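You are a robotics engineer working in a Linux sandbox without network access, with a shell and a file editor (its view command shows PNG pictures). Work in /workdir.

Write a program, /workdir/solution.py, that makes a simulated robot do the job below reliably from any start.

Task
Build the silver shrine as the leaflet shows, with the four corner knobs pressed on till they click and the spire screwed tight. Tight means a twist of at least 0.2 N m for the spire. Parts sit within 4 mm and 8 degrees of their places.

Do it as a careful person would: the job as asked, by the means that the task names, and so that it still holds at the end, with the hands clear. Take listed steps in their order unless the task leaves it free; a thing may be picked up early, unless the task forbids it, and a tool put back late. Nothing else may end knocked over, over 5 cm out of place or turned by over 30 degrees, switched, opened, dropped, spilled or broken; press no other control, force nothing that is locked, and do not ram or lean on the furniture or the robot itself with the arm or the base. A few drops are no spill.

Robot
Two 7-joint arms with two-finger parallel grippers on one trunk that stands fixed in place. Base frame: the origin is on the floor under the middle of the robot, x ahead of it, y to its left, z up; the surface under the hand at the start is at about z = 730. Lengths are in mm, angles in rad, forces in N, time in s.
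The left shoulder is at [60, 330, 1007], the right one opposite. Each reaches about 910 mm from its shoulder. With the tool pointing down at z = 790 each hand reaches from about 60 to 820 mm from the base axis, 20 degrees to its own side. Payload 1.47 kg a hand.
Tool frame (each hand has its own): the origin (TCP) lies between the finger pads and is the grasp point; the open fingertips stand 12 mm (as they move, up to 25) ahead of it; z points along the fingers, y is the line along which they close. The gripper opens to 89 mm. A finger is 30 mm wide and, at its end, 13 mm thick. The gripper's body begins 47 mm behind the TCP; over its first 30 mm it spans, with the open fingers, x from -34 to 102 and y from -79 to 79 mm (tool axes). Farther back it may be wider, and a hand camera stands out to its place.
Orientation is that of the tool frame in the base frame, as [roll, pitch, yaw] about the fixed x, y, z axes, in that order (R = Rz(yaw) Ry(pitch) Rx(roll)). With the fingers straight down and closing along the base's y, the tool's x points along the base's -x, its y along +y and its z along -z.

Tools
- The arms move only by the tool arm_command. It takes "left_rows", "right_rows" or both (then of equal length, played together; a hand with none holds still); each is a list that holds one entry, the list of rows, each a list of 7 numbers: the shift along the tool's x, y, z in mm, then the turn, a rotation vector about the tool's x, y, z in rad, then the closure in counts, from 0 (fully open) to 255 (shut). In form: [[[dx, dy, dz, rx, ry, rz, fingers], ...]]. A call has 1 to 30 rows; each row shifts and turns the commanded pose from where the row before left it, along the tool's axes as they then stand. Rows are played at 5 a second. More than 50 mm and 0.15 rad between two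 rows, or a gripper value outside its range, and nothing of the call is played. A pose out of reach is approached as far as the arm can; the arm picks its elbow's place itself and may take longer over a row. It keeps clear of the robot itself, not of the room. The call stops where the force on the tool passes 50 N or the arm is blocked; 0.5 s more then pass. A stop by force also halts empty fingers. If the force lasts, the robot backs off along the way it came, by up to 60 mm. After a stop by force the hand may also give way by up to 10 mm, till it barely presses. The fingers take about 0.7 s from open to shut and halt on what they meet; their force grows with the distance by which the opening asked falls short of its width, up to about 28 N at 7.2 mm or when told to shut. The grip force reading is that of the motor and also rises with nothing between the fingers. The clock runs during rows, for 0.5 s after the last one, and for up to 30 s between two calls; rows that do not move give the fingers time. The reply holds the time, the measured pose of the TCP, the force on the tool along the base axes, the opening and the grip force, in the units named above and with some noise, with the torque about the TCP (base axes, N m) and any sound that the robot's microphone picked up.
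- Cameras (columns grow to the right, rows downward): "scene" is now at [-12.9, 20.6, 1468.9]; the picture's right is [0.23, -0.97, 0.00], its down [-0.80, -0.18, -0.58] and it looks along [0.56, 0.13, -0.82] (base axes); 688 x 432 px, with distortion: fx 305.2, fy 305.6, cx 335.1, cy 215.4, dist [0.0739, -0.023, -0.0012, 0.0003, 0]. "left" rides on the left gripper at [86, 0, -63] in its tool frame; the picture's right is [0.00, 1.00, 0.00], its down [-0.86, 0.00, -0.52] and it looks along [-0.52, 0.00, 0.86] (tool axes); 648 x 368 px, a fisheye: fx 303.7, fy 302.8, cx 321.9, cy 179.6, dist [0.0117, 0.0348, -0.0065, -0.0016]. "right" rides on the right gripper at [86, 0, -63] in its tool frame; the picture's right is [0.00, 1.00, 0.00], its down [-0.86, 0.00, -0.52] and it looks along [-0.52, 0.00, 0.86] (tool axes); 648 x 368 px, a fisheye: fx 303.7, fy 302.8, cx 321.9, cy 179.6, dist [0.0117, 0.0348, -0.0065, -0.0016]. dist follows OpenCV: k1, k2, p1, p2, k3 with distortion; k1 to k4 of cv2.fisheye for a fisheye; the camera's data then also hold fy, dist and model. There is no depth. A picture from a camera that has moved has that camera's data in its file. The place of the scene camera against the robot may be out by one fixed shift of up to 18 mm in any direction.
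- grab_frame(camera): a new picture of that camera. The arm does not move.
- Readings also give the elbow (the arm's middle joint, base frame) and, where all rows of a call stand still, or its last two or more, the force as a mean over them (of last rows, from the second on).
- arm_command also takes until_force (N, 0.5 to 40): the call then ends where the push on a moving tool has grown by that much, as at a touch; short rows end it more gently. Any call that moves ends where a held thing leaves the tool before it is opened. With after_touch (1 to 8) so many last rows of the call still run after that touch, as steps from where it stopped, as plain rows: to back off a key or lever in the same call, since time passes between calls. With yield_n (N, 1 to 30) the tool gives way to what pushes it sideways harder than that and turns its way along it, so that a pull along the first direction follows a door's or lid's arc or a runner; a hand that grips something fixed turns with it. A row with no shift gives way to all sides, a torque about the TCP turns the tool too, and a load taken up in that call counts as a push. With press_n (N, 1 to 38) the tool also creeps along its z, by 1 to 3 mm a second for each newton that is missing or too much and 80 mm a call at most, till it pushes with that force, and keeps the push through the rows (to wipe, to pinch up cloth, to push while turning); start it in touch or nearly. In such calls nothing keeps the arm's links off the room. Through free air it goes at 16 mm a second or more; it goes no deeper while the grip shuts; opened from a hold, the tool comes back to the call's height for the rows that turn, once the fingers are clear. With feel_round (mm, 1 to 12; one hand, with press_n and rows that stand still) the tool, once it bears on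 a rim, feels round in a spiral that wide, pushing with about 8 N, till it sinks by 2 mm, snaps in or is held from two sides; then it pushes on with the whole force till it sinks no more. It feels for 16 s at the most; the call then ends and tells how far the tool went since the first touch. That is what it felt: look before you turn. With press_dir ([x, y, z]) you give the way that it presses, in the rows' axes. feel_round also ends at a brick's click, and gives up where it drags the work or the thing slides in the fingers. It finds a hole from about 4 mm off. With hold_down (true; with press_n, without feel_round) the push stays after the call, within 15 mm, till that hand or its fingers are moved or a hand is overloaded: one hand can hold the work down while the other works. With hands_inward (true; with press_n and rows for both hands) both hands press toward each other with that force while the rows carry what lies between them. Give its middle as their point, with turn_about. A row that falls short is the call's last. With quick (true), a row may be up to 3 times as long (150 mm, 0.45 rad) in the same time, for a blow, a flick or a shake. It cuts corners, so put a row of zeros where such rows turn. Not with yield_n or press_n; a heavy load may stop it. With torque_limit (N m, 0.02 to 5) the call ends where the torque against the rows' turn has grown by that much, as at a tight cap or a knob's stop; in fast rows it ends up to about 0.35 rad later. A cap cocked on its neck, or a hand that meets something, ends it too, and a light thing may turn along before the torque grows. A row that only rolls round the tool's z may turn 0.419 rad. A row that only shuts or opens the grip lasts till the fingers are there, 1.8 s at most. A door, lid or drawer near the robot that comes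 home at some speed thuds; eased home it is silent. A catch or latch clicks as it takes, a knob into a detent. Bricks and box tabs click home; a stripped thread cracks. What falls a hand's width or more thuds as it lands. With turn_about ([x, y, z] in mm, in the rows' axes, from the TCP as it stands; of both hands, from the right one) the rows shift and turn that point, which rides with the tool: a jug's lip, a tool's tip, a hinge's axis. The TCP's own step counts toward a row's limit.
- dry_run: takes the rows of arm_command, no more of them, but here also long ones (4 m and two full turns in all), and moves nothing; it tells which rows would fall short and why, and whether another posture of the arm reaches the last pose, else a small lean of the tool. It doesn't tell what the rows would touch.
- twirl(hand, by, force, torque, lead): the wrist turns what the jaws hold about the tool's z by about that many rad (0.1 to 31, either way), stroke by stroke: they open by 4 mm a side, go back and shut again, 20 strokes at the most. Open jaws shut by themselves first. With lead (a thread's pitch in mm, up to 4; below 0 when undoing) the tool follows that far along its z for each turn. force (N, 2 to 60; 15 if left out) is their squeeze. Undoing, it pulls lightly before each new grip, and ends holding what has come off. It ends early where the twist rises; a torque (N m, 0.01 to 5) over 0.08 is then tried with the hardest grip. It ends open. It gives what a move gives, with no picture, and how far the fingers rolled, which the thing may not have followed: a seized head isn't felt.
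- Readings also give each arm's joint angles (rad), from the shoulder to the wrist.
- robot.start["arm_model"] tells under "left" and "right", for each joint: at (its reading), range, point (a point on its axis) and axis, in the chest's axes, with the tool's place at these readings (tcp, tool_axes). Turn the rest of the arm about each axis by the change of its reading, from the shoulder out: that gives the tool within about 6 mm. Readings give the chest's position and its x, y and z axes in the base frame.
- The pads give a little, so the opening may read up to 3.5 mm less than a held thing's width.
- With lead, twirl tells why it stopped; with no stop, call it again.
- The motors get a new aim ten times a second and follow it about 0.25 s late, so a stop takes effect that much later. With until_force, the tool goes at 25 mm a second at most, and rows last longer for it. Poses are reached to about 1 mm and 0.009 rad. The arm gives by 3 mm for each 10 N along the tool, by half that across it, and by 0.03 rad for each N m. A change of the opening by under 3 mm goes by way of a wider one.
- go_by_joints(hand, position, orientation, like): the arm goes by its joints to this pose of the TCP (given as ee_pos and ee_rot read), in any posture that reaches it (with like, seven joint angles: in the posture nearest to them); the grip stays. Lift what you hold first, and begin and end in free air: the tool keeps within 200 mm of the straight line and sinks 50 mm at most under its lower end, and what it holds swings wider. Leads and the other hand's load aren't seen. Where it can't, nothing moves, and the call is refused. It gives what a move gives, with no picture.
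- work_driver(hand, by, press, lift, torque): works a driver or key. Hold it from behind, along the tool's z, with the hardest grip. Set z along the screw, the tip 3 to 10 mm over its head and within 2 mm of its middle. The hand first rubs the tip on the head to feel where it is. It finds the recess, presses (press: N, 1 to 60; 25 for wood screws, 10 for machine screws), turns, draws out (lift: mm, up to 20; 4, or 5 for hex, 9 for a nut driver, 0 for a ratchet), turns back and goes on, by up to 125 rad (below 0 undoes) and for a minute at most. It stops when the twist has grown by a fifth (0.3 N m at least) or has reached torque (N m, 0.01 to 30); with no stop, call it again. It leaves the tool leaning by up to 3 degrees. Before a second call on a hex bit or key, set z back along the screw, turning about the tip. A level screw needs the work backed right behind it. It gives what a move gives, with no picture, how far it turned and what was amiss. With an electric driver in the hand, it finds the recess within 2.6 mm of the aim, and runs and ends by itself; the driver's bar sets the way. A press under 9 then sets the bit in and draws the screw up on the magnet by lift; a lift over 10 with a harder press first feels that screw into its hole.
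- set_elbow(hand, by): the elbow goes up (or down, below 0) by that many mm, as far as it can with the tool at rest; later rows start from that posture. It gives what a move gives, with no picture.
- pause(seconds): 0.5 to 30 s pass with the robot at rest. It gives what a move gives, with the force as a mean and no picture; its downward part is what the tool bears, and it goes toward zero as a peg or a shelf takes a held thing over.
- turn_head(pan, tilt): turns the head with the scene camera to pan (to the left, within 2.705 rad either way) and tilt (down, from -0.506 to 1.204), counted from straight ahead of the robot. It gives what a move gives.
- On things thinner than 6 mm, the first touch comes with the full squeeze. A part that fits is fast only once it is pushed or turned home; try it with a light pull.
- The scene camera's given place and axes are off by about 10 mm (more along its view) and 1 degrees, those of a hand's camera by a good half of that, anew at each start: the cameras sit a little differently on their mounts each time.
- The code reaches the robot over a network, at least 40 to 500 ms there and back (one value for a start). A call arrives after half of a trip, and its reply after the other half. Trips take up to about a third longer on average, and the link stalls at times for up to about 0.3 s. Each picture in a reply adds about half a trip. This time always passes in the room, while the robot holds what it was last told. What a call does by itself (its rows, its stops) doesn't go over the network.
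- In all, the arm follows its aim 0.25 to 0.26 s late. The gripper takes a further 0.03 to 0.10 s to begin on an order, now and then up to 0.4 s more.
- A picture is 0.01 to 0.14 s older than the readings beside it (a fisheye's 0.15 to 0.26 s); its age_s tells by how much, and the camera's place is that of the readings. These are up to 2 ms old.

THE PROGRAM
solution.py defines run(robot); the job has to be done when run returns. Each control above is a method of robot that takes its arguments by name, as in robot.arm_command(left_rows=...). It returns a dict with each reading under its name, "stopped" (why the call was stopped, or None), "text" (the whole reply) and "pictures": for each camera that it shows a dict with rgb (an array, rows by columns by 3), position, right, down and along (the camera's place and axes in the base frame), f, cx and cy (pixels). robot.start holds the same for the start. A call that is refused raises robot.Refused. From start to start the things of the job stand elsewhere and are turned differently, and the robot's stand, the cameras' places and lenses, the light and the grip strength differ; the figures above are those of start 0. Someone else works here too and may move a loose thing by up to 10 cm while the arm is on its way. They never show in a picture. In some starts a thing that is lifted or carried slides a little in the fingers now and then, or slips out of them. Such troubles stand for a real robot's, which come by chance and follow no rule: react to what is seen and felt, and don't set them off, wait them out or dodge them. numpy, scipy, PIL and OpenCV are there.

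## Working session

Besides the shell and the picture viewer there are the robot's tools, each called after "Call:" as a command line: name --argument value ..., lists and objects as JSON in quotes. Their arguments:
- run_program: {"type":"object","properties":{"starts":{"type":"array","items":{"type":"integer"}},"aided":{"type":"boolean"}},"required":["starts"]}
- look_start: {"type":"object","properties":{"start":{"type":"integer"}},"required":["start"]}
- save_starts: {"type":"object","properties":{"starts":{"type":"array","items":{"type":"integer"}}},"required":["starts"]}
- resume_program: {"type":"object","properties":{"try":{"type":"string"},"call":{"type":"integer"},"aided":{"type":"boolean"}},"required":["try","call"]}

Start 0 reads:
t: 0.0
left_ee_pos: [426.3, 426.1, 1043.2]
left_ee_rot: [3.141, 0.0, -3.142]
left_force: [0.1, 0.4, -0.8]
left_moment: [-0.02, 0.02, -0.03]
left_width: 88.7
left_grasp_force: 0.1
left_joint angles: [-1.23, -0.517, 0.777, 2.149, 0.361, 1.389, 2.552]
left_elbow: [54.5, 212.8, 1280.2]
right_ee_pos: [461.8, -28.3, 1036.2]
right_ee_rot: [-3.141, 0.0, 3.141]
right_force: [0.6, -0.4, -0.2]
right_moment: [-0.02, 0.0, 0.03]
right_width: 88.9
right_grasp_force: 0.0
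right_joint angles: [0.492, 0.08, 0.157, 1.749, -0.012, 1.314, -2.489]
right_elbow: [119.7, -287.4, 1295.1]
chest position: [0.0, -0.2, 1007.1]
chest axes: [[1.0, 0.0004, 0.0], [-0.0004, 1.0, 0.0], [0.0, 0.0, 1.0]]
head pan, tilt: [0.227, 0.956]
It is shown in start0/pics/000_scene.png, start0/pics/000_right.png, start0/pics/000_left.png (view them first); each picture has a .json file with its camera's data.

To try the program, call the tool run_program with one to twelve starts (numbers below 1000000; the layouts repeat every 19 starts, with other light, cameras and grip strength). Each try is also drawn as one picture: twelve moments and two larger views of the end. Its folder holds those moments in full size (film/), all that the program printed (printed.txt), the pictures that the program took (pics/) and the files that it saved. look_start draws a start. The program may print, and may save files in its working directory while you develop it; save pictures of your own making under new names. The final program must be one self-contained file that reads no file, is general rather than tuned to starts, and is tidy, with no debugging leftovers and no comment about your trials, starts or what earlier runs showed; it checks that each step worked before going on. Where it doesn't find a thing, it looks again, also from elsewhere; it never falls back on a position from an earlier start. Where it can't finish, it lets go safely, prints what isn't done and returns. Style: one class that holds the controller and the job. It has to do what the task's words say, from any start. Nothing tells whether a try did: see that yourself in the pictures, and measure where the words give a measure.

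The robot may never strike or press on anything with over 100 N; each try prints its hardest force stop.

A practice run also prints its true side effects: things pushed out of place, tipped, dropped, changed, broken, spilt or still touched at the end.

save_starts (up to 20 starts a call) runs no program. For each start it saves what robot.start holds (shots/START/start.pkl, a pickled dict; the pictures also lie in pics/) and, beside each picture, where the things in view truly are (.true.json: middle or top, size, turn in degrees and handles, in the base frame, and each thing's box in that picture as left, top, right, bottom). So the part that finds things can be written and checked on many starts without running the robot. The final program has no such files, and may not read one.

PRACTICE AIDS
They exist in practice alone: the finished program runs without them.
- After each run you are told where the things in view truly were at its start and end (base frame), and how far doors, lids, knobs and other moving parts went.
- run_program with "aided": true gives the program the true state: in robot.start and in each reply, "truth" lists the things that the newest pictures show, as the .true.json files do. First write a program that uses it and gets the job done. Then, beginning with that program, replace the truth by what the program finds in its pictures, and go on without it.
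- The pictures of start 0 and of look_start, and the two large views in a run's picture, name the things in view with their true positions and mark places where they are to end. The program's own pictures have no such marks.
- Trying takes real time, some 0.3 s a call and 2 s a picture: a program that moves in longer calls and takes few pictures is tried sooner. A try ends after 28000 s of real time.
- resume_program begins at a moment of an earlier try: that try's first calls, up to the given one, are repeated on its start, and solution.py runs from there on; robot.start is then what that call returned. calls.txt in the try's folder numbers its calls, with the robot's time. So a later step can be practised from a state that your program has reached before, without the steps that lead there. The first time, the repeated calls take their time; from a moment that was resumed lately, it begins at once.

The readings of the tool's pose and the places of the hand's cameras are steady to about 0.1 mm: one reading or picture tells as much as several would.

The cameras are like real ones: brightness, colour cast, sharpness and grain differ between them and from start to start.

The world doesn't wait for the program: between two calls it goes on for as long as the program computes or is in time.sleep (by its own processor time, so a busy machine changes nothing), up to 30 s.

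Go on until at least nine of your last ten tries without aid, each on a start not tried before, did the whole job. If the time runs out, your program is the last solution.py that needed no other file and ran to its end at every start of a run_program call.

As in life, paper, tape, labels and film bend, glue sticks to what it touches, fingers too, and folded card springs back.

```bash
cd /workdir; ls -laR . | head -50; cat start0/pics/*.json; nproc; free -g; python3 -c "import cv2, scipy, numpy; print(cv2.__version__, scipy.__version__, numpy.__version__)"
```

```text
.:
total 16
drwxr-xr-x  4 agent agent 4096 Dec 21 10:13 .
drwxr-xr-x 22 root  root  4096 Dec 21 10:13 ..
drwxr-xr-x  2 agent agent 4096 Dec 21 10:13 pics
drwxr-xr-x  3 agent agent 4096 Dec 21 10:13 start0

./pics:
total 8
drwxr-xr-x 2 agent agent 4096 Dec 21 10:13 .
drwxr-xr-x 4 agent agent 4096 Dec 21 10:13 ..

./start0:
total 12
drwxr-xr-x 3 agent agent 4096 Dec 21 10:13 .
drwxr-xr-x 4 agent agent 4096 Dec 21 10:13 ..
drwxr-xr-x 2 agent agent 4096 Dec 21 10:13 pics

./start0/pics:
total 1072
drwxr-xr-x 2 agent agent   4096 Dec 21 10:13 .
drwxr-xr-x 3 agent agent   4096 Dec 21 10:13 ..
-rw-r--r-- 1 agent agent    270 Jan  1  1970 000_left.json
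-rw-r--r-- 1 agent agent 349829 Jan  1  1970 000_left.png
-rw-r--r-- 1 agent agent    269 Jan  1  1970 000_right.json
-rw-r--r-- 1 agent agent 337882 Jan  1  1970 000_right.png
-rw-r--r-- 1 agent agent    273 Jan  1  1970 000_scene.json
-rw-r--r-- 1 agent agent 384250 Jan  1  1970 000_scene.png
{"position": [339.4, 426.5, 1106.2], "right": [-0.0014, 1.0, 0.0002], "down": [0.8562, 0.0011, 0.5167], "along": [0.5167, 0.0009, -0.8562], "f": 303.7, "cx": 321.9, "cy": 179.6, "fy": 302.8, "dist": [0.0117, 0.0348, -0.0065, -0.0016], "model": "fisheye", "age_s": 0.242}{"position": [375.7, -28.5, 1098.7], "right": [-0.0016, 1.0, 0.001], "down": [0.8564, 0.0008, 0.5164], "along": [0.5164, 0.0016, -0.8564], "f": 303.7, "cx": 321.9, "cy": 179.6, "fy": 302.8, "dist": [0.0117, 0.0348, -0.0065, -0.0016], "model": "fisheye", "age_s": 0.158}{"position": [-12.9, 20.6, 1468.9], "right": [0.2259, -0.9741, 0.0], "down": [-0.7957, -0.1845, -0.5768], "along": [0.5619, 0.1303, -0.8169], "f": 305.2, "cx": 335.1, "cy": 215.4, "fy": 305.6, "dist": [0.0739, -0.023, -0.0012, 0.0003, 0], "model": "radial", "age_s": 0.042}2
               total        used        free      shared  buff/cache   available
Mem:               3           0           3           0           0           3
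Swap:              0           0           0
4.12.0 1.16.1 2.3.5
```

View /workdir/start0/pics/000_scene.png

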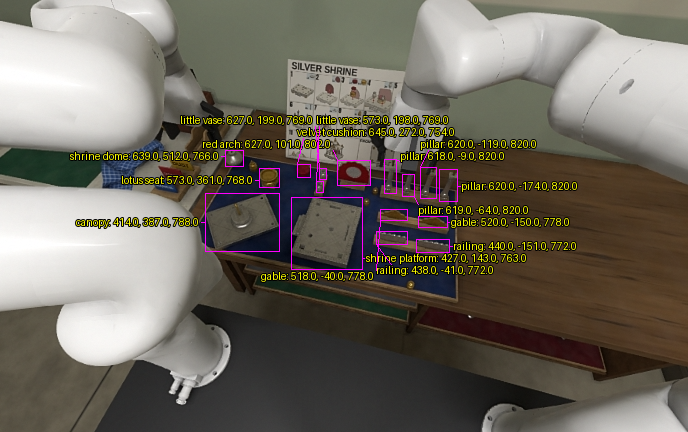

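View /workdir/start0/pics/000_right.png

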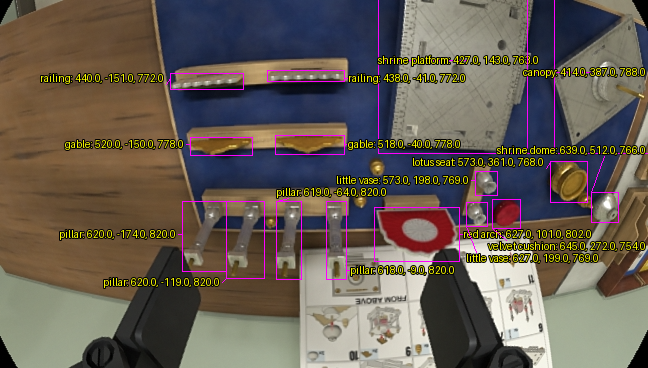

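View /workdir/start0/pics/000_left.png

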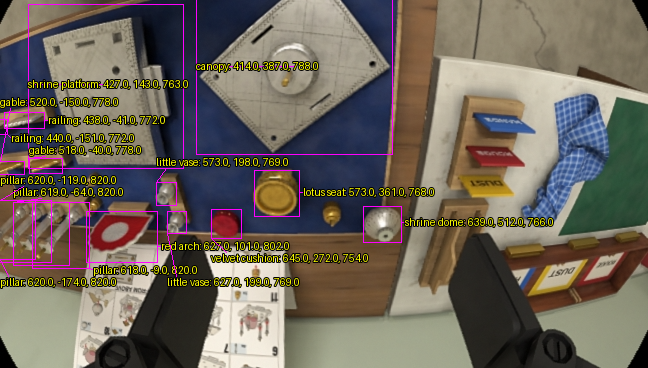

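Call:
save_starts --starts '[0,1,2,3,4,5,6,7,8,9,10,11,12,13,14,15,16,17,18]'

```text
shots/0: start.pkl, pics/000_scene.true.json, pics/000_right.true.json, pics/000_left.true.json
shots/1: start.pkl, pics/000_scene.true.json, pics/000_right.true.json, pics/000_left.true.json
shots/2: start.pkl, pics/000_scene.true.json, pics/000_right.true.json, pics/000_left.true.json
shots/3: start.pkl, pics/000_scene.true.json, pics/000_right.true.json, pics/000_left.true.json
shots/4: start.pkl, pics/000_scene.true.json, pics/000_right.true.json, pics/000_left.true.json
shots/5: start.pkl, pics/000_scene.true.json, pics/000_right.true.json, pics/000_left.true.json
shots/6: start.pkl, pics/000_scene.true.json, pics/000_right.true.json, pics/000_left.true.json
shots/7: start.pkl, pics/000_scene.true.json, pics/000_right.true.json, pics/000_left.true.json
shots/8: start.pkl, pics/000_scene.true.json, pics/000_right.true.json, pics/000_left.true.json
shots/9: start.pkl, pics/000_scene.true.json, pics/000_right.true.json, pics/000_left.true.json
shots/10: start.pkl, pics/000_scene.true.json, pics/000_right.true.json, pics/000_left.true.json
shots/11: start.pkl, pics/000_scene.true.json, pics/000_right.true.json, pics/000_left.true.json
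shots/12: start.pkl, pics/000_scene.true.json, pics/000_right.true.json, pics/000_left.true.json
shots/13: start.pkl, pics/000_scene.true.json, pics/000_right.true.json, pics/000_left.true.json
shots/14: start.pkl, pics/000_scene.true.json, pics/000_right.true.json, pics/000_left.true.json
shots/15: start.pkl, pics/000_scene.true.json, pics/000_right.true.json, pics/000_left.true.json
shots/16: start.pkl, pics/000_scene.true.json, pics/000_right.true.json, pics/000_left.true.json
shots/17: start.pkl, pics/000_scene.true.json, pics/000_right.true.json, pics/000_left.true.json
shots/18: start.pkl, pics/000_scene.true.json, pics/000_right.true.json, pics/000_left.true.json
```

```bash
cd /workdir; ls -R shots | head -40; cat shots/0/pics/*scene*.true.json; python3 -c "
import pickle
d=pickle.load(open('shots/0/start.pkl','rb'))
for k,v in d.items():
    if k!='pictures': print(k,v)
"
```

```text
shots:
0
1
10
11
12
13
14
15
16
17
18
2
3
4
5
6
7
8
9

shots/0:
pics
start.pkl

shots/0/pics:
000_left.json
000_left.png
000_left.true.json
000_right.json
000_right.png
000_right.true.json
000_scene.json
000_scene.png
000_scene.true.json

shots/1:
pics
start.pkl

{"time_s": 0.0, "things": [{"name": "shrine platform", "centre": [427.0, 143.0, 763.0], "size": [190.0, 172.0, 36.0], "yaw": 178.0, "tilt": 0, "foot_top_z": [745.0, 781.0], "box": [291, 197, 362, 269]}, {"name": "pillar", "centre": [618.0, -9.0, 820.0], "size": [19.0, 19.0, 140.0], "yaw": -89.0, "tilt": 0, "foot_top_z": [750.0, 890.0], "box": [384, 159, 396, 193]}, {"name": "pillar", "centre": [619.0, -64.0, 820.0], "size": [19.0, 19.0, 140.0], "yaw": -89.0, "tilt": 0, "foot_top_z": [750.0, 890.0], "box": [402, 174, 414, 196]}, {"name": "pillar", "centre": [620.0, -119.0, 820.0], "size": [19.0, 19.0, 140.0], "yaw": -89.0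, "tilt": 0, "foot_top_z": [750.0, 890.0], "box": [420, 167, 436, 198]}, {"name": "pillar", "centre": [620.0, -174.0, 820.0], "size": [19.0, 19.0, 140.0], "yaw": -89.0, "tilt": 0, "foot_top_z": [750.0, 890.0], "box": [439, 169, 457, 201]}, {"name": "railing", "centre": [438.0, -41.0, 772.0], "size": [78.0, 4.0, 44.0], "yaw": -89.0, "tilt": 0, "foot_top_z": [750.0, 794.0], "box": [376, 231, 407, 244]}, {"name": "railing", "centre": [440.0, -151.0, 772.0], "size": [78.0, 4.0, 44.0], "yaw": -89.0, "tilt": 0, "foot_top_z": [750.0, 794.0], "box": [416, 239, 449, 252]}, {"name": "red arch", "centre": [627.0, 101.0, 802.0], "size": [104.0, 4.0, 105.0], "yaw": -89.0, "tilt": 0, "foot_top_z": [750.0, 855.0], "box": [337, 160, 370, 185]}, {"name": "lotus seat", "centre": [573.0, 361.0, 768.0], "size": [56.0, 56.0, 38.0], "yaw": -89.0, "tilt": 0, "foot_top_z": [749.0, 787.0], "box": [259, 168, 279, 187]}, {"name": "velvet cushion", "centre": [645.0, 272.0, 754.0], "size": [45.0, 45.0, 18.0], "yaw": -69.0, "tilt": 0, "foot_top_z": [745.0, 763.0], "box": [297, 164, 310, 177]}, {"name": "little vase", "centre": [573.0, 198.0, 769.0], "size": [22.0, 22.0, 41.0], "yaw": -89.0, "tilt": 0, "foot_top_z": [749.0, 790.0], "box": [316, 181, 323, 192]}, {"name": "little vase", "centre": [627.0, 199.0, 769.0], "size": [22.0, 22.0, 41.0], "yaw": -89.0, "tilt": 0, "foot_top_z": [749.0, 790.0], "box": [319, 168, 326, 179]}, {"name": "canopy", "centre": [414.0, 387.0, 788.0], "size": [180.0, 134.0, 86.0], "yaw": 128.0, "tilt": 0, "foot_top_z": [745.0, 830.0], "box": [205, 193, 279, 251]}, {"name": "shrine dome", "centre": [639.0, 512.0, 766.0], "size": [56.0, 56.0, 42.0], "yaw": -144.0, "tilt": 0, "foot_top_z": [745.0, 787.0], "box": [225, 150, 243, 166]}, {"name": "gable", "centre": [518.0, -40.0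, 778.0], "size": [80.0, 4.0, 48.0], "yaw": -89.0, "tilt": 0, "foot_top_z": [753.0, 802.0], "box": [380, 209, 407, 220]}, {"name": "gable", "centre": [520.0, -150.0, 778.0], "size": [80.0, 4.0, 48.0], "yaw": -89.0, "tilt": 0, "foot_top_z": [753.0, 802.0], "box": [418, 216, 447, 227]}]}stopped None
text t: 0.0
left_ee_pos: [426.3, 426.1, 1043.2]
left_ee_rot: [3.141, 0.0, -3.142]
left_force: [0.1, 0.4, -0.8]
left_moment: [-0.02, 0.02, -0.03]
left_width: 88.7
left_grasp_force: 0.1
left_joint angles: [-1.23, -0.517, 0.777, 2.149, 0.361, 1.389, 2.552]
left_elbow: [54.5, 212.8, 1280.2]
right_ee_pos: [461.8, -28.3, 1036.2]
right_ee_rot: [-3.141, 0.0, 3.141]
right_force: [0.6, -0.4, -0.2]
right_moment: [-0.02, 0.0, 0.03]
right_width: 88.9
right_grasp_force: 0.0
right_joint angles: [0.492, 0.08, 0.157, 1.749, -0.012, 1.314, -2.489]
right_elbow: [119.7, -287.4, 1295.1]
chest position: [0.0, -0.2, 1007.1]
chest axes: [[1.0, 0.0004, 0.0], [-0.0004, 1.0, 0.0], [0.0, 0.0, 1.0]]
head pan, tilt: [0.227, 0.956]
t 0.0
left_ee_pos [426.3, 426.1, 1043.2]
left_ee_rot [3.141, 0.0, -3.142]
left_force [0.1, 0.4, -0.8]
left_moment [-0.02, 0.02, -0.03]
left_width 88.7
left_grasp_force 0.1
left_joint angles [-1.23, -0.517, 0.777, 2.149, 0.361, 1.389, 2.552]
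left_elbow [54.5, 212.8, 1280.2]
right_ee_pos [461.8, -28.3, 1036.2]
right_ee_rot [-3.141, 0.0, 3.141]
right_force [0.6, -0.4, -0.2]
right_moment [-0.02, 0.0, 0.03]
right_width 88.9
right_grasp_force 0.0
right_joint angles [0.492, 0.08, 0.157, 1.749, -0.012, 1.314, -2.489]
right_elbow [119.7, -287.4, 1295.1]
chest position [0.0, -0.2, 1007.1]
chest axes [[1.0, 0.0004, 0.0], [-0.0004, 1.0, 0.0], [0.0, 0.0, 1.0]]
head pan, tilt [0.227, 0.956]
arm_model {'left': {'at': [-1.22976, -0.51732, 0.77737, 2.14885, 0.36059, 1.38998, 2.55202], 'range': [[-3.05433, 3.05433], [-2.02458, 2.05949], [-3.05433, 3.05433], [-0.05236, 3.15905], [-3.05433, 3.05433], [-1.65806, 3.10669], [-3.05433, 3.05433]], 'point': [[60.0, 330.0, 0.0], [60.0, 330.0, 0.0], [11.5, 193.4, 254.7], [57.1, 211.8, 273.2], [363.1, 383.7, 283.0], [363.1, 383.7, 283.0], [426.3, 426.0, 186.0]], 'axis': [[0.0, 0.0, -1.0], [-0.9424, 0.3345, 0.0], [0.1654, 0.4661, -0.8692], [-0.4678, 0.8129, 0.3469], [-0.8175, -0.5472, 0.1797], [-0.5562, 0.831, -0.0002], [-0.0002, 0.0001, 1.0]], 'slides': [False, False, False, False, False, False, False], 'tcp': [426.4, 426.0, 36.2], 'tool_axes': [[-1.0, -0.0003, -0.0002], [-0.0003, 1.0, -0.0001], [0.0002, -0.0001, -1.0]]}, 'right': {'at': [0.49271, 0.07959, 0.1576, 1.74882, -0.01292, 1.31406, -2.48901], 'range': [[-3.05433, 3.05433], [-2.02458, 2.05949], [-3.05433, 3.05433], [-0.05236, 3.15905], [-3.05433, 3.05433], [-1.65806, 3.10669], [-3.05433, 3.05433]], 'point': [[60.0, -330.0, 0.0], [60.0, -330.0, 0.0], [80.5, -319.0, 292.1], [122.2, -287.3, 287.9], [401.5, -74.8, 276.0], [401.5, -74.8, 276.0], [461.9, -28.6, 179.0]], 'axis': [[0.0, 0.0, 1.0], [-0.473, 0.8811, 0.0], [0.0701, 0.0376, 0.9968], [-0.605, 0.7962, 0.0125], [0.7682, 0.5877, -0.2538], [-0.6076, 0.7942, 0.0], [0.0001, 0.0001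, -1.0]], 'slides': [False, False, False, False, False, False, False], 'tcp': [461.9, -28.6, 29.2], 'tool_axes': [[-1.0, -0.0004, -0.0001], [-0.0004, 1.0, 0.0001], [0.0001, 0.0001, -1.0]]}}
```

```bash
cd /workdir; python3 -c "
import json
for s in range(19):
    T={}
    for c in ['scene','left','right']:
        for t in json.load(open(f'shots/{s}/pics/000_{c}.true.json'))['things']:
            T[(t['name'],tuple(t['centre']))]=t
    print('---',s)
    print('; '.join(f\"{t['name']} {[int(x) for x in t['centre']]} {t['yaw']:.0f}\" for k,t in sorted(T.items())))
    if s<3: 
        for k,t in sorted(T.items()): print('    ',t['name'],t['size'],t['foot_top_z'], [x for x in t if x not in ('name','centre','size','yaw','tilt','foot_top_z','box')])
"
python3 -c "
from PIL import Image
ims=[Image.open(f'/workdir/shots/{s}/pics/000_scene.png') for s in range(19)]
for k in range(2):
    W=Image.new('RGB',(688*3,432*3))
    for i,im in enumerate(ims[k*9:k*9+9]): W.paste(im,((i%3)*688,(i//3)*432))
    W.save(f'/tmp/sc{k}.png')
"
```

```text
--- 0
canopy [414, 387, 788] 128; gable [518, -40, 778] -89; gable [520, -150, 778] -89; little vase [573, 198, 769] -89; little vase [627, 199, 769] -89; lotus seat [573, 361, 768] -89; pillar [618, -9, 820] -89; pillar [619, -64, 820] -89; pillar [620, -174, 820] -89; pillar [620, -119, 820] -89; railing [438, -41, 772] -89; railing [440, -151, 772] -89; red arch [627, 101, 802] -89; shrine dome [639, 512, 766] -144; shrine platform [427, 143, 763] 178; velvet cushion [645, 272, 754] -69
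     canopy [180.0, 134.0, 86.0] [745.0, 830.0] []
     gable [80.0, 4.0, 48.0] [753.0, 802.0] []
     gable [80.0, 4.0, 48.0] [753.0, 802.0] []
     little vase [22.0, 22.0, 41.0] [749.0, 790.0] []
     little vase [22.0, 22.0, 41.0] [749.0, 790.0] []
     lotus seat [56.0, 56.0, 38.0] [749.0, 787.0] []
     pillar [19.0, 19.0, 140.0] [750.0, 890.0] []
     pillar [19.0, 19.0, 140.0] [750.0, 890.0] []
     pillar [19.0, 19.0, 140.0] [750.0, 890.0] []
     pillar [19.0, 19.0, 140.0] [750.0, 890.0] []
     railing [78.0, 4.0, 44.0] [750.0, 794.0] []
     railing [78.0, 4.0, 44.0] [750.0, 794.0] []
     red arch [104.0, 4.0, 105.0] [750.0, 855.0] []
     shrine dome [56.0, 56.0, 42.0] [745.0, 787.0] []
     shrine platform [190.0, 172.0, 36.0] [745.0, 781.0] []
     velvet cushion [45.0, 45.0, 18.0] [745.0, 763.0] []
--- 1
canopy [418, 439, 788] -117; gable [523, -142, 778] -90; gable [523, -32, 778] -90; little vase [581, 206, 769] -90; little vase [635, 206, 769] -90; lotus seat [584, 368, 768] -90; pillar [623, -167, 820] -90; pillar [623, -112, 820] -90; pillar [623, -57, 820] -90; pillar [623, -2, 820] -90; railing [443, -142, 772] -90; railing [443, -32, 772] -90; red arch [633, 108, 802] -90; shrine dome [675, 484, 766] -128; shrine platform [416, 166, 763] -102; velvet cushion [588, 278, 754] -90
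     canopy [180.0, 134.0, 86.0] [745.0, 830.0] []
     gable [80.0, 4.0, 48.0] [753.0, 802.0] []
     gable [80.0, 4.0, 48.0] [753.0, 802.0] []
     little vase [22.0, 22.0, 41.0] [749.0, 790.0] []
     little vase [22.0, 22.0, 41.0] [749.0, 790.0] []
     lotus seat [56.0, 56.0, 38.0] [749.0, 787.0] []
     pillar [19.0, 19.0, 140.0] [750.0, 890.0] []
     pillar [19.0, 19.0, 140.0] [750.0, 890.0] []
     pillar [19.0, 19.0, 140.0] [750.0, 890.0] []
     pillar [19.0, 19.0, 140.0] [750.0, 890.0] []
     railing [78.0, 4.0, 44.0] [750.0, 794.0] []
     railing [78.0, 4.0, 44.0] [750.0, 794.0] []
     red arch [104.0, 4.0, 105.0] [750.0, 855.0] []
     shrine dome [56.0, 56.0, 42.0] [745.0, 787.0] []
     shrine platform [190.0, 172.0, 36.0] [745.0, 781.0] []
     velvet cushion [45.0, 45.0, 18.0] [745.0, 763.0] []
--- 2
canopy [323, 327, 788] 164; gable [422, -243, 778] -90; gable [422, -133, 778] -90; little vase [480, 105, 769] -90; little vase [534, 105, 769] -90; lotus seat [482, 267, 768] -90; pillar [522, -268, 820] -90; pillar [522, -213, 820] -90; pillar [522, -158, 820] -90; pillar [522, -103, 820] -90; railing [342, -243, 772] -90; railing [342, -133, 772] -90; red arch [532, 7, 802] -90; shrine dome [555, 301, 766] -100; shrine platform [325, 58, 763] -123; velvet cushion [575, 380, 754] 45
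     canopy [180.0, 134.0, 86.0] [745.0, 830.0] []
     gable [80.0, 4.0, 48.0] [753.0, 802.0] []
     gable [80.0, 4.0, 48.0] [753.0, 802.0] []
     little vase [22.0, 22.0, 41.0] [749.0, 790.0] []
     little vase [22.0, 22.0, 41.0] [749.0, 790.0] []
     lotus seat [56.0, 56.0, 38.0] [749.0, 787.0] []
     pillar [19.0, 19.0, 140.0] [750.0, 890.0] []
     pillar [19.0, 19.0, 140.0] [750.0, 890.0] []
     pillar [19.0, 19.0, 140.0] [750.0, 890.0] []
     pillar [19.0, 19.0, 140.0] [750.0, 890.0] []
     railing [78.0, 4.0, 44.0] [750.0, 794.0] []
     railing [78.0, 4.0, 44.0] [750.0, 794.0] []
     red arch [104.0, 4.0, 105.0] [750.0, 855.0] []
     shrine dome [56.0, 56.0, 42.0] [745.0, 787.0] []
     shrine platform [190.0, 172.0, 36.0] [745.0, 781.0] []
     velvet cushion [45.0, 45.0, 18.0] [745.0, 763.0] []
--- 3
canopy [310, 283, 788] -53; gable [426, -172, 778] -88; gable [429, -282, 778] -88; little vase [478, 67, 769] -88; little vase [532, 69, 769] -88; lotus seat [475, 230, 768] -88; pillar [525, -139, 820] -88; pillar [527, -194, 820] -88; pillar [528, -249, 820] -88; pillar [530, -304, 820] -88; railing [346, -174, 772] -88; railing [349, -284, 772] -88; red arch [532, -29, 802] -88; shrine dome [463, 324, 766] -88; shrine platform [350, 11, 763] -88; velvet cushion [589, 271, 749] -117
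--- 4
canopy [349, 348, 788] -171; gable [460, -239, 778] -90; gable [461, -129, 778] -90; little vase [520, 108, 769] -90; little vase [574, 108, 769] -90; lotus seat [522, 271, 768] -90; pillar [560, -264, 820] -90; pillar [560, -209, 820] -90; pillar [561, -154, 820] -90; pillar [561, -99, 820] -90; railing [380, -239, 772] -90; railing [381, -129, 772] -90; red arch [571, 10, 802] -90; shrine dome [513, 366, 766] -90; shrine platform [356, 74, 763] 84; velvet cushion [589, 370, 754] -137
--- 5
canopy [431, 218, 788] 45; gable [520, -354, 778] -91; gable [521, -244, 778] -91; little vase [581, -7, 769] -91; little vase [635, -8, 769] -91; lotus seat [585, 155, 768] -91; pillar [620, -380, 820] -91; pillar [620, -325, 820] -91; pillar [621, -270, 820] -91; pillar [621, -215, 820] -91; railing [440, -354, 772] -91; railing [441, -244, 772] -91; red arch [633, -105, 802] -91; shrine dome [640, 271, 766] 160; shrine platform [452, -59, 763] -91; velvet cushion [589, 65, 754] -91
--- 6
canopy [303, 360, 788] -79; gable [412, -174, 778] -91; gable [414, -64, 778] -91; little vase [474, 173, 769] -91; little vase [528, 172, 769] -91; lotus seat [478, 335, 768] -91; pillar [512, -200, 820] -91; pillar [513, -145, 820] -91; pillar [513, -90, 820] -91; pillar [514, -35, 820] -91; railing [332, -173, 772] -91; railing [334, -63, 772] -91; red arch [525, 74, 802] -91; shrine dome [550, 413, 766] 79; shrine platform [345, 122, 763] -91; velvet cushion [470, 76, 754] 180
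--- 7
canopy [464, 221, 788] -124; gable [572, -343, 778] -90; gable [572, -233, 778] -90; little vase [630, 5, 769] -90; little vase [684, 5, 769] -90; lotus seat [632, 167, 768] -90; pillar [672, -368, 820] -90; pillar [672, -313, 820] -90; pillar [672, -258, 820] -90; pillar [672, -203, 820] -90; railing [492, -343, 772] -90; railing [492, -233, 772] -90; red arch [682, -93, 802] -90; shrine dome [619, 286, 766] 12; shrine platform [501, -48, 763] -90; velvet cushion [637, 77, 754] -90
--- 8
canopy [484, 278, 788] -176; gable [572, -243, 778] -90; gable [572, -133, 778] -90; little vase [630, 105, 769] -90; little vase [684, 105, 769] -90; lotus seat [632, 267, 768] -90; pillar [672, -268, 820] -90; pillar [672, -213, 820] -90; pillar [672, -158, 820] -90; pillar [672, -103, 820] -90; railing [492, -243, 772] -90; railing [492, -133, 772] -90; red arch [682, 7, 802] -90; shrine dome [579, 418, 766] 113; shrine platform [501, 52, 763] -90; velvet cushion [711, 289, 754] 150
--- 9
canopy [390, 332, 788] -90; gable [473, -92, 778] -90; gable [474, -202, 778] -90; little vase [529, 145, 769] -90; little vase [583, 146, 769] -90; lotus seat [530, 308, 768] -90; pillar [573, -172, 820] -90; pillar [573, -117, 820] -90; pillar [573, -62, 820] -90; pillar [574, -227, 820] -90; railing [393, -93, 772] -90; railing [394, -203, 772] -90; red arch [582, 48, 802] -90; shrine dome [585, 478, 760] -32; shrine platform [401, 92, 763] -90; velvet cushion [536, 37, 754] 138
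--- 10
canopy [392, 342, 788] -90; gable [472, -193, 778] -90; gable [472, -83, 778] -90; little vase [530, 155, 769] -90; little vase [584, 155, 769] -90; lotus seat [532, 317, 768] -90; pillar [572, -218, 820] -90; pillar [572, -163, 820] -90; pillar [572, -108, 820] -90; pillar [572, -53, 820] -90; railing [392, -193, 772] -90; railing [392, -83, 772] -90; red arch [582, 57, 802] -90; shrine dome [525, 242, 766] -97; shrine platform [377, 91, 763] 174; velvet cushion [655, 368, 747] 70
--- 11
canopy [439, 246, 788] -90; gable [517, -290, 778] -90; gable [517, -180, 778] -90; little vase [576, 58, 769] -90; little vase [630, 57, 769] -90; lotus seat [579, 220, 768] -90; pillar [617, -315, 820] -90; pillar [617, -260, 820] -90; pillar [617, -205, 820] -90; pillar [617, -150, 820] -90; railing [437, -289, 772] -90; railing [437, -179, 772] -90; red arch [628, -40, 802] -90; shrine dome [612, 369, 766] -15; shrine platform [419, 7, 763] -114; velvet cushion [678, 261, 754] 166
--- 12
canopy [399, 226, 788] -89; gable [514, -309, 778] -91; gable [516, -199, 778] -91; little vase [577, 37, 769] -91; little vase [631, 36, 769] -91; lotus seat [582, 200, 768] -91; pillar [614, -336, 820] -91; pillar [615, -281, 820] -91; pillar [615, -226, 820] -91; pillar [616, -171, 820] -91; railing [434, -308, 772] -91; railing [436, -198, 772] -91; red arch [628, -61, 802] -91; shrine dome [606, 321, 766] -15; shrine platform [448, -13, 763] -91; velvet cushion [586, 110, 754] -91
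--- 13
canopy [322, 319, 788] -84; gable [422, -243, 778] -90; gable [422, -133, 778] -90; little vase [480, 105, 769] -90; little vase [534, 105, 769] -90; lotus seat [482, 267, 768] -90; pillar [522, -268, 820] -90; pillar [522, -213, 820] -90; pillar [522, -158, 820] -90; pillar [522, -103, 820] -90; railing [342, -243, 772] -90; railing [342, -133, 772] -90; red arch [532, 7, 802] -90; shrine dome [602, 312, 760] 9; shrine platform [351, 52, 763] -90; velvet cushion [533, 399, 754] 106
--- 14
canopy [412, 315, 788] -161; gable [522, -193, 778] -90; gable [522, -83, 778] -90; little vase [580, 155, 769] -90; little vase [634, 155, 769] -90; lotus seat [582, 317, 768] -90; pillar [622, -218, 820] -90; pillar [622, -163, 820] -90; pillar [622, -108, 820] -90; pillar [622, -53, 820] -90; railing [442, -193, 772] -90; railing [442, -83, 772] -90; red arch [632, 57, 802] -90; shrine dome [535, 490, 759] -149; shrine platform [451, 102, 763] -90; velvet cushion [664, 337, 754] -122
--- 15
canopy [304, 311, 788] -173; gable [414, -73, 778] -90; gable [415, -183, 778] -90; little vase [471, 165, 769] -90; little vase [525, 165, 769] -90; lotus seat [472, 327, 768] -90; pillar [514, -43, 820] -90; pillar [515, -208, 820] -90; pillar [515, -153, 820] -90; pillar [515, -98, 820] -90; railing [334, -74, 772] -90; railing [335, -184, 772] -90; red arch [524, 67, 802] -90; shrine dome [462, 422, 766] -90; shrine platform [342, 111, 763] -90; velvet cushion [538, 230, 754] 63
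--- 16
canopy [466, 248, 788] 2; gable [567, -212, 778] -90; gable [568, -322, 778] -90; little vase [624, 26, 769] -90; little vase [678, 26, 769] -90; lotus seat [625, 189, 768] -90; pillar [667, -181, 820] -90; pillar [668, -346, 820] -90; pillar [668, -291, 820] -90; pillar [668, -236, 820] -90; railing [487, -212, 772] -90; railing [488, -322, 772] -90; red arch [677, -71, 802] -90; shrine dome [673, 285, 766] 177; shrine platform [444, -14, 763] -89; velvet cushion [596, -66, 754] -16
--- 17
canopy [448, 323, 788] -11; gable [572, -119, 778] -89; gable [575, -229, 778] -89; little vase [624, 120, 769] -89; little vase [678, 121, 769] -89; lotus seat [622, 282, 768] -89; pillar [672, -87, 820] -89; pillar [673, -142, 820] -89; pillar [674, -197, 820] -89; pillar [676, -252, 820] -89; railing [492, -121, 772] -89; railing [495, -231, 772] -89; red arch [679, 24, 802] -89; shrine dome [643, 367, 766] 117; shrine platform [464, 121, 763] -92; velvet cushion [724, 386, 754] 57
--- 18
canopy [452, 298, 788] 105; gable [572, -293, 778] -90; gable [572, -183, 778] -90; little vase [630, 55, 769] -90; little vase [684, 55, 769] -90; lotus seat [632, 217, 768] -90; pillar [672, -318, 820] -90; pillar [672, -263, 820] -90; pillar [672, -208, 820] -90; pillar [672, -153, 820] -90; railing [492, -293, 772] -90; railing [492, -183, 772] -90; red arch [682, -43, 802] -90; shrine dome [618, 353, 766] 170; shrine platform [473, 23, 763] -164; velvet cushion [706, 112, 754] 153
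```

View /tmp/sc0.png

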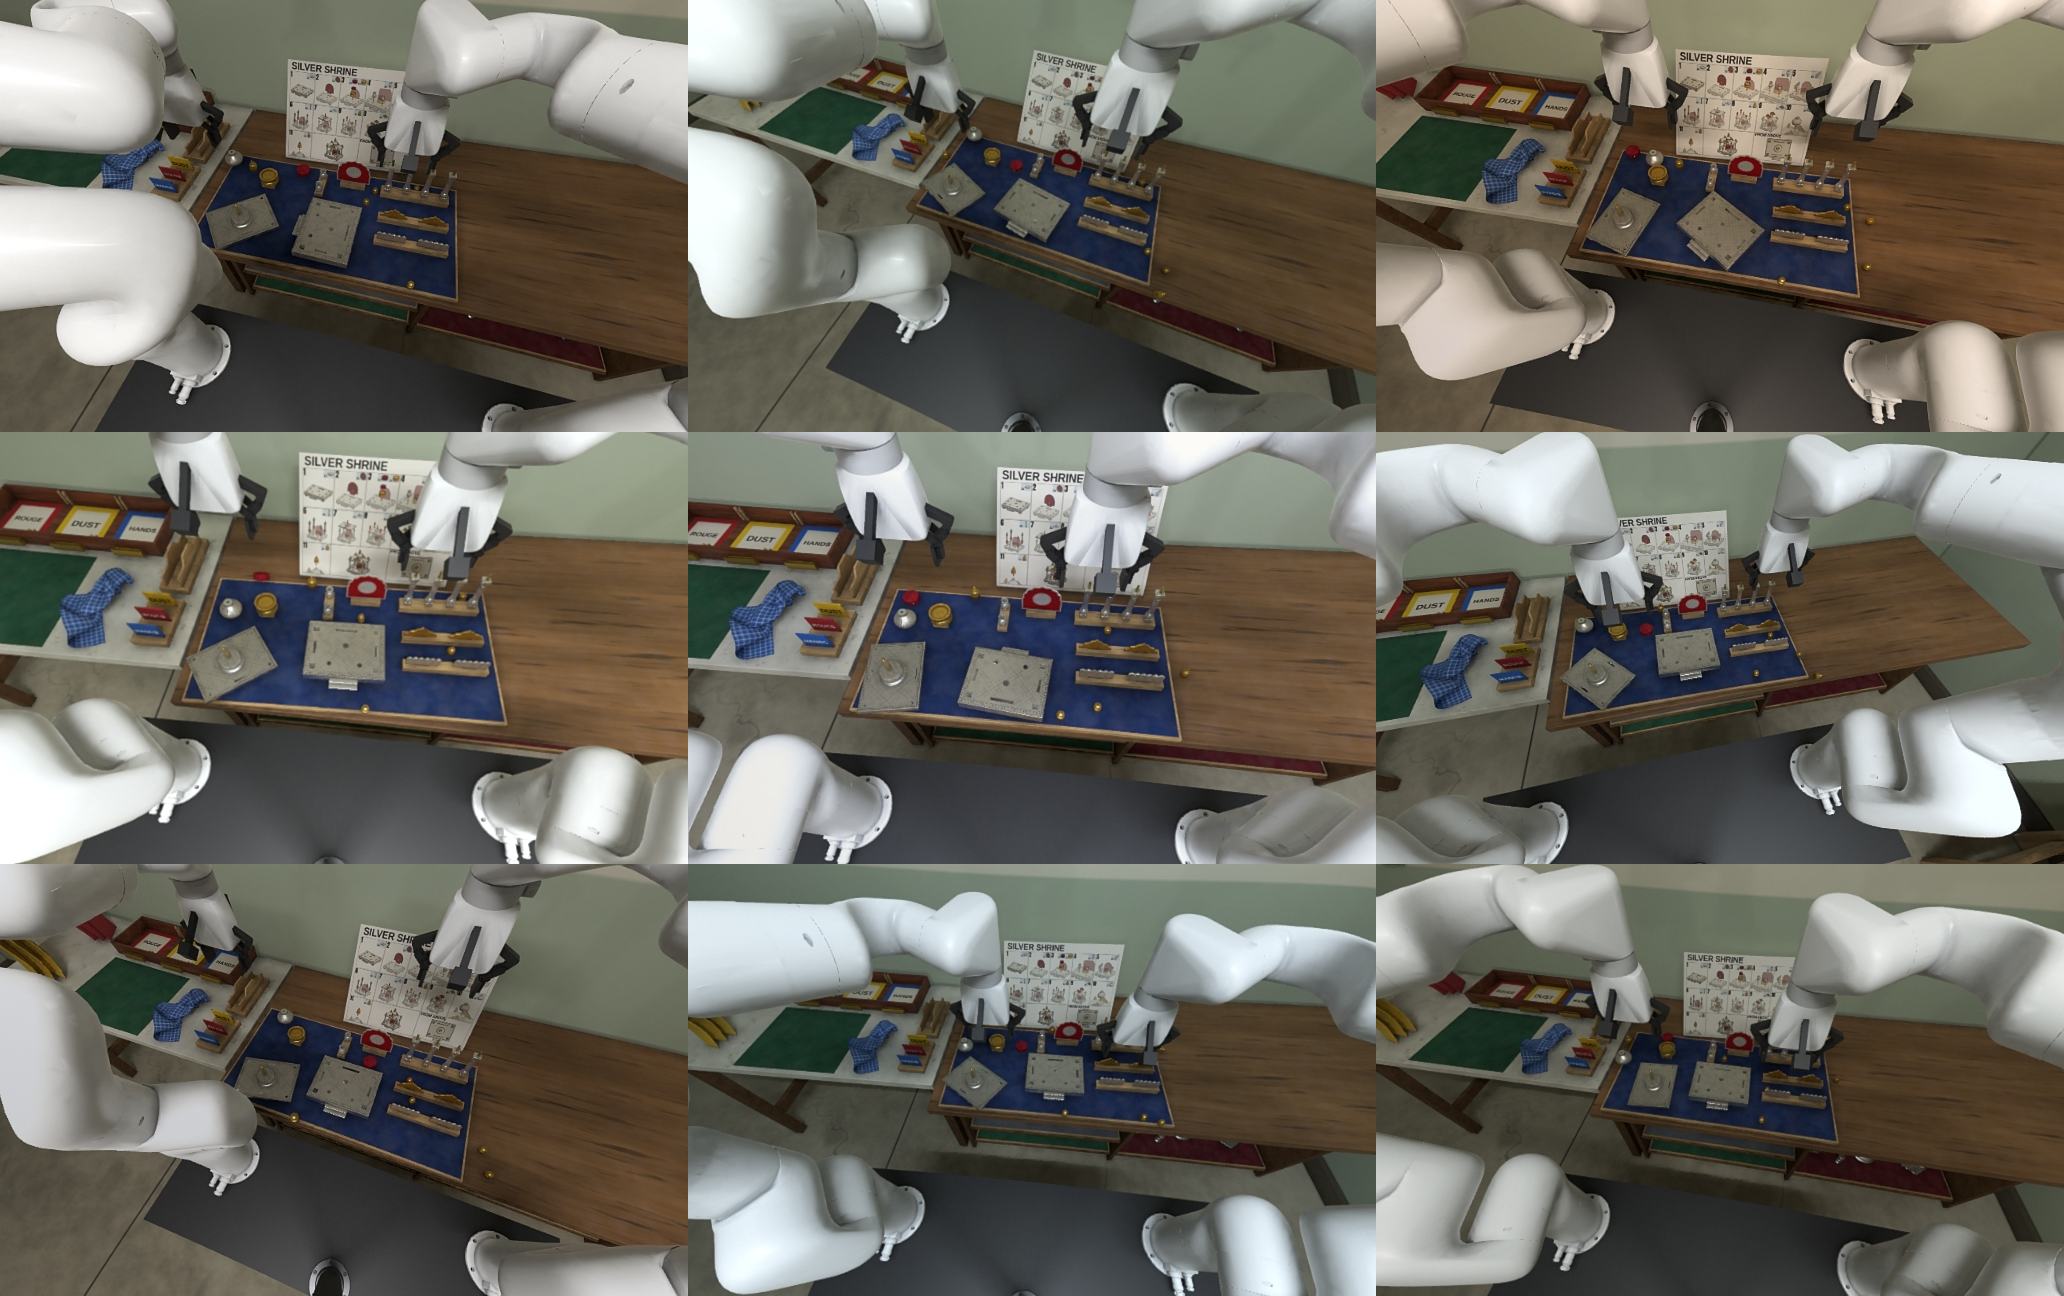

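```bash
mkdir -p /workdir/dev; cd /workdir; cat > dev/base.py <<'EOF'
import numpy as np, cv2, pickle, time
from scipy.spatial.transform import Rotation as Rot
def Rz(a): return Rot.from_euler('z',a).as_matrix()
def Ry(a): return Rot.from_euler('y',a).as_matrix()
def Rx(a): return Rot.from_euler('x',a).as_matrix()
DOWN=np.diag([-1.,1,-1])
class B:
    def __init__(s,robot):
        s.r=robot; s.last=robot.start; s.grip={'left':0,'right':0}; s.n=0
    def pose(s,h):
        return np.array(s.last[h+'_ee_pos'],float), Rot.from_euler('xyz',s.last[h+'_ee_rot']).as_matrix()
    def rows(s,h,p,R,step=45,g=None):
        p0,R0=s.pose(h); p=np.array(p,float)
        rv=Rot.from_matrix(R0.T@R).as_rotvec()
        n=int(max(1,np.ceil(np.linalg.norm(p-p0)/step),np.ceil(np.linalg.norm(rv)/0.14)))
        out=[]; Rc=R0
        if g is not None: s.grip[h]=g
        for i in range(n):
            out.append([*map(float,Rc.T@(p-p0)/n),*map(float,rv/n),s.grip[h]])
            Rc=Rc@Rot.from_rotvec(rv/n).as_matrix()
        return out
    def cmd(s,h,rows,**k):
        for i in range(0,len(rows),30):
            s.last=s.r.arm_command(**{h+'_rows':[rows[i:i+30]]},**k)
            if s.last['stopped']: print('STOP',s.last['stopped']); break
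        return s.last
    def go(s,h,p,R,step=45,g=None,**k):
        r=s.cmd(h,s.rows(h,p,R,step,g),**k)
        p1,R1=s.pose(h)
        print(h,'goal',np.round(p,1),'err',np.round(p1-p,1),np.round(Rot.from_matrix(R1@R.T).as_rotvec(),3),'t',r['t'])
        return r
    def pic(s,c,name=None):
        r=s.r.grab_frame(camera=c)
        P=r['pictures'][c]
        s.n+=1
        pickle.dump((P,{k:v for k,v in r.items() if k!='pictures'},{k:v for k,v in s.last.items() if k!='pictures'}),open(f'p{s.n:03d}_{name or c}.pkl','wb'))
        return P
EOF
cat dev/base.py > solution.py; cat >> solution.py <<'EOF'
def run(robot):
    b=B(robot)
    print(robot.start.get('truth'))
    r=b.go('left',[380,380,1040],DOWN)
    print(r['text']); print(r.keys()); print(r['pictures'].keys())
    r=robot.grab_frame(camera='scene'); print(r['text']); print(r.keys())
    R=Ry(-0.5)@DOWN
    for p in [(480,-30,1020),(520,-100,1020),(520,-30,1020),(520,40,1020),(520,40,950),(520,-30,950),(520,-100,950)]:
        b.go('right',p,R); b.pic('right')
EOF
```

```text
(no output)
```

Call:
run_program --starts '[2]' --aided true

```text
start 2: the program ran to its end; ended at 12 s after 16 calls; force stops 0; side effects: none; picture: runs/002_start2/film.png
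truly, at the start (base frame, mm): shrine platform middle [325.0, 58.0, 763.0], turned -123.0 degrees; pillar middle [522.0, -103.0, 820.0], turned -90.0 degrees; pillar middle [522.0, -158.0, 820.0], turned -90.0 degrees; pillar middle [522.0, -213.0, 820.0], turned -90.0 degrees; pillar middle [522.0, -268.0, 820.0], turned -90.0 degrees; railing middle [342.0, -133.0, 772.0], turned -90.0 degrees; railing middle [342.0, -243.0, 772.0], turned -90.0 degrees; red arch middle [532.0, 7.0, 802.0], turned -90.0 degrees; lotus seat middle [482.0, 267.0, 768.0], turned -90.0 degrees; velvet cushion middle [575.0, 380.0, 754.0], turned 45.0 degrees; little vase middle [480.0, 105.0, 769.0], turned -90.0 degrees; little vase middle [534.0, 105.0, 769.0], turned -90.0 degrees; canopy middle [323.0, 327.0, 788.0], turned 164.0 degrees; shrine dome middle [555.0, 301.0, 766.0], turned -100.0 degrees; gable middle [422.0, -133.0, 778.0], turned -90.0 degrees; gable middle [422.0, -243.0, 778.0], turned -90.0 degrees
truly, at the end (base frame, mm): shrine platform middle [325.0, 58.0, 763.0], turned -123.0 degrees; pillar middle [522.0, -103.0, 820.0], turned -90.0 degrees; pillar middle [522.0, -158.0, 820.0], turned -90.0 degrees; pillar middle [522.0, -213.0, 820.0], turned -90.0 degrees; pillar middle [522.0, -268.0, 820.0], turned -90.0 degrees; railing middle [342.0, -133.0, 772.0], turned -90.0 degrees; railing middle [342.0, -243.0, 772.0], turned -90.0 degrees; red arch middle [532.0, 7.0, 802.0], turned -90.0 degrees; lotus seat middle [482.0, 267.0, 768.0], turned -90.0 degrees; velvet cushion middle [575.0, 380.0, 754.0], turned 45.0 degrees; little vase middle [480.0, 105.0, 769.0], turned -90.0 degrees; little vase middle [534.0, 105.0, 769.0], turned -90.0 degrees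; canopy middle [323.0, 327.0, 788.0], turned 164.0 degrees; shrine dome middle [555.0, 301.0, 766.0], turned -100.0 degrees; gable middle [422.0, -133.0, 778.0], turned -90.0 degrees; gable middle [422.0, -243.0, 778.0], turned -90.0 degrees
, 22.0, 41.0], 'yaw': -90.0, 'tilt': 0, 'foot_top_z': [749.0, 790.0]}, {'name': 'canopy', 'centre': [323.0, 327.0, 788.0], 'size': [180.0, 134.0, 86.0], 'yaw': 164.0, 'tilt': 0, 'foot_top_z': [745.0, 830.0]}, {'name': 'shrine dome', 'centre': [555.0, 301.0, 766.0], 'size': [56.0, 56.0, 42.0], 'yaw': -100.0, 'tilt': 0, 'foot_top_z': [745.0, 787.0]}, {'name': 'gable', 'centre': [422.0, -133.0, 778.0], 'size': [80.0, 4.0, 48.0], 'yaw': -90.0, 'tilt': 0, 'foot_top_z': [753.0, 802.0]}, {'name': 'gable', 'centre': [422.0, -243.0, 778.0], 'size': [80.0, 4.0, 48.0], 'yaw': -90.0, 'tilt': 0, 'foot_top_z': [753.0, 802.0]}]
left goal [ 380  380 1040] err [-1.8 -0.2  1.8] [-0.004  0.    -0.001] t 1.5
t: 1.5
left_ee_pos: [378.2, 379.8, 1041.8]
left_ee_rot: [-3.138, 0.0, 3.141]
left_force: [0.0, 0.7, -0.3]
left_moment: [-0.04, 0.0, -0.03]
left_width: 88.8
left_grasp_force: 0.1
left_joint angles: [0.545, -0.644, -0.525, 2.311, -0.307, 1.414, -2.983]
left_elbow: [-43.1, 425.1, 1268.2]
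right_ee_pos: [433.9, -162.5, 1066.4]
right_ee_rot: [-3.141, 0.002, 3.141]
right_force: [1.1, 0.2, 0.3]
right_moment: [0.0, 0.02, -0.01]
right_width: 89.0
right_grasp_force: 0.2
right_joint angles: [1.485, -0.408, -0.874, 1.993, -0.314, 1.426, -2.44]
right_elbow: [92.9, -419.5, 1288.3]
left joints allow a turn about the tool's z of: [1.222, -6.283]
chest position: [0.2, 0.0, 1007.0]
chest axes: [[1.0, 0.0, 0.0], [0.0, 1.0, 0.0], [0.0, 0.0, 1.0]]
head pan, tilt: [0.169, 1.044]
dict_keys(['stopped', 'text', 't', 'left_ee_pos', 'left_ee_rot', 'left_force', 'left_moment', 'left_width', 'left_grasp_force', 'left_joint angles', 'left_elbow', 'right_ee_pos', 'right_ee_rot', 'right_force', 'right_moment', 'right_width', 'right_grasp_force', 'right_joint angles', 'right_elbow', "left joints allow a turn about the tool's z of", 'chest position', 'chest axes', 'head pan, tilt', 'truth', 'pictures'])
dict_keys([])
taken
dict_keys(['stopped', 'text', 'taken', 'truth', 'pictures'])
right goal [ 480  -30 1020] err [-0.2 -0.1 -1.2] [-0.001  0.003  0.001] t 3.2
right goal [ 520 -100 1020] err [1.3 0.6 0.5] [0.001 0.001 0.007] t 4.6
right goal [ 520  -30 1020] err [-1.4 -0.2 -2. ] [-0.001  0.001 -0.007] t 5.9
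right goal [ 520   40 1020] err [ 4.3 -0.4  2.8] [-0.001 -0.006 -0.004] t 7.3
right goal [520  40 950] err [-2.5  0.8  1.4] [ 0.003 -0.001  0.005] t 8.6
right goal [520 -30 950] err [-2.4 -0.1 -1. ] [ 0.003 -0.001  0.   ] t 10.1
right goal [ 520 -100  950] err [-3.1 -0.1 -1.5] [0.001 0.006 0.   ] t 11.4
```

```bash
cd /workdir; ls -R runs | head -60; cat runs/002_start2/calls.txt
```

```text
runs:
002_start2

runs/002_start2:
calls.txt
film
film.png
p001_right.pkl
p002_right.pkl
p003_right.pkl
p004_right.pkl
p005_right.pkl
p006_right.pkl
p007_right.pkl
pics
printed.txt
solution.py

runs/002_start2/film:
00_0s.png
01_0s.png
02_2s.png
03_2s.png
04_2s.png
05_2s.png
06_7s.png
07_7s.png
08_7s.png
09_7s.png
10_12s.png
11_12s.png

runs/002_start2/pics:
000_left.json
000_left.png
000_right.json
000_right.png
000_scene.json
000_scene.png
002_scene.json
002_scene.png
004_right.json
004_right.png
006_right.json
006_right.png
008_right.json
008_right.png
011_right.json
011_right.png
013_right.json
013_right.png
015_right.json
015_right.png
017_right.json
017_right.png
1 1.5 s arm_command
2 1.6 s grab_frame
3 3.2 s arm_command
4 3.4 s grab_frame
5 4.6 s arm_command
6 4.7 s grab_frame
7 5.9 s arm_command
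8 6.1 s grab_frame
9 7.3 s arm_command
10 7.4 s grab_frame
11 8.6 s arm_command
12 8.8 s grab_frame
13 10.1 s arm_command
14 10.2 s grab_frame
15 11.4 s arm_command
16 11.6 s grab_frame
```

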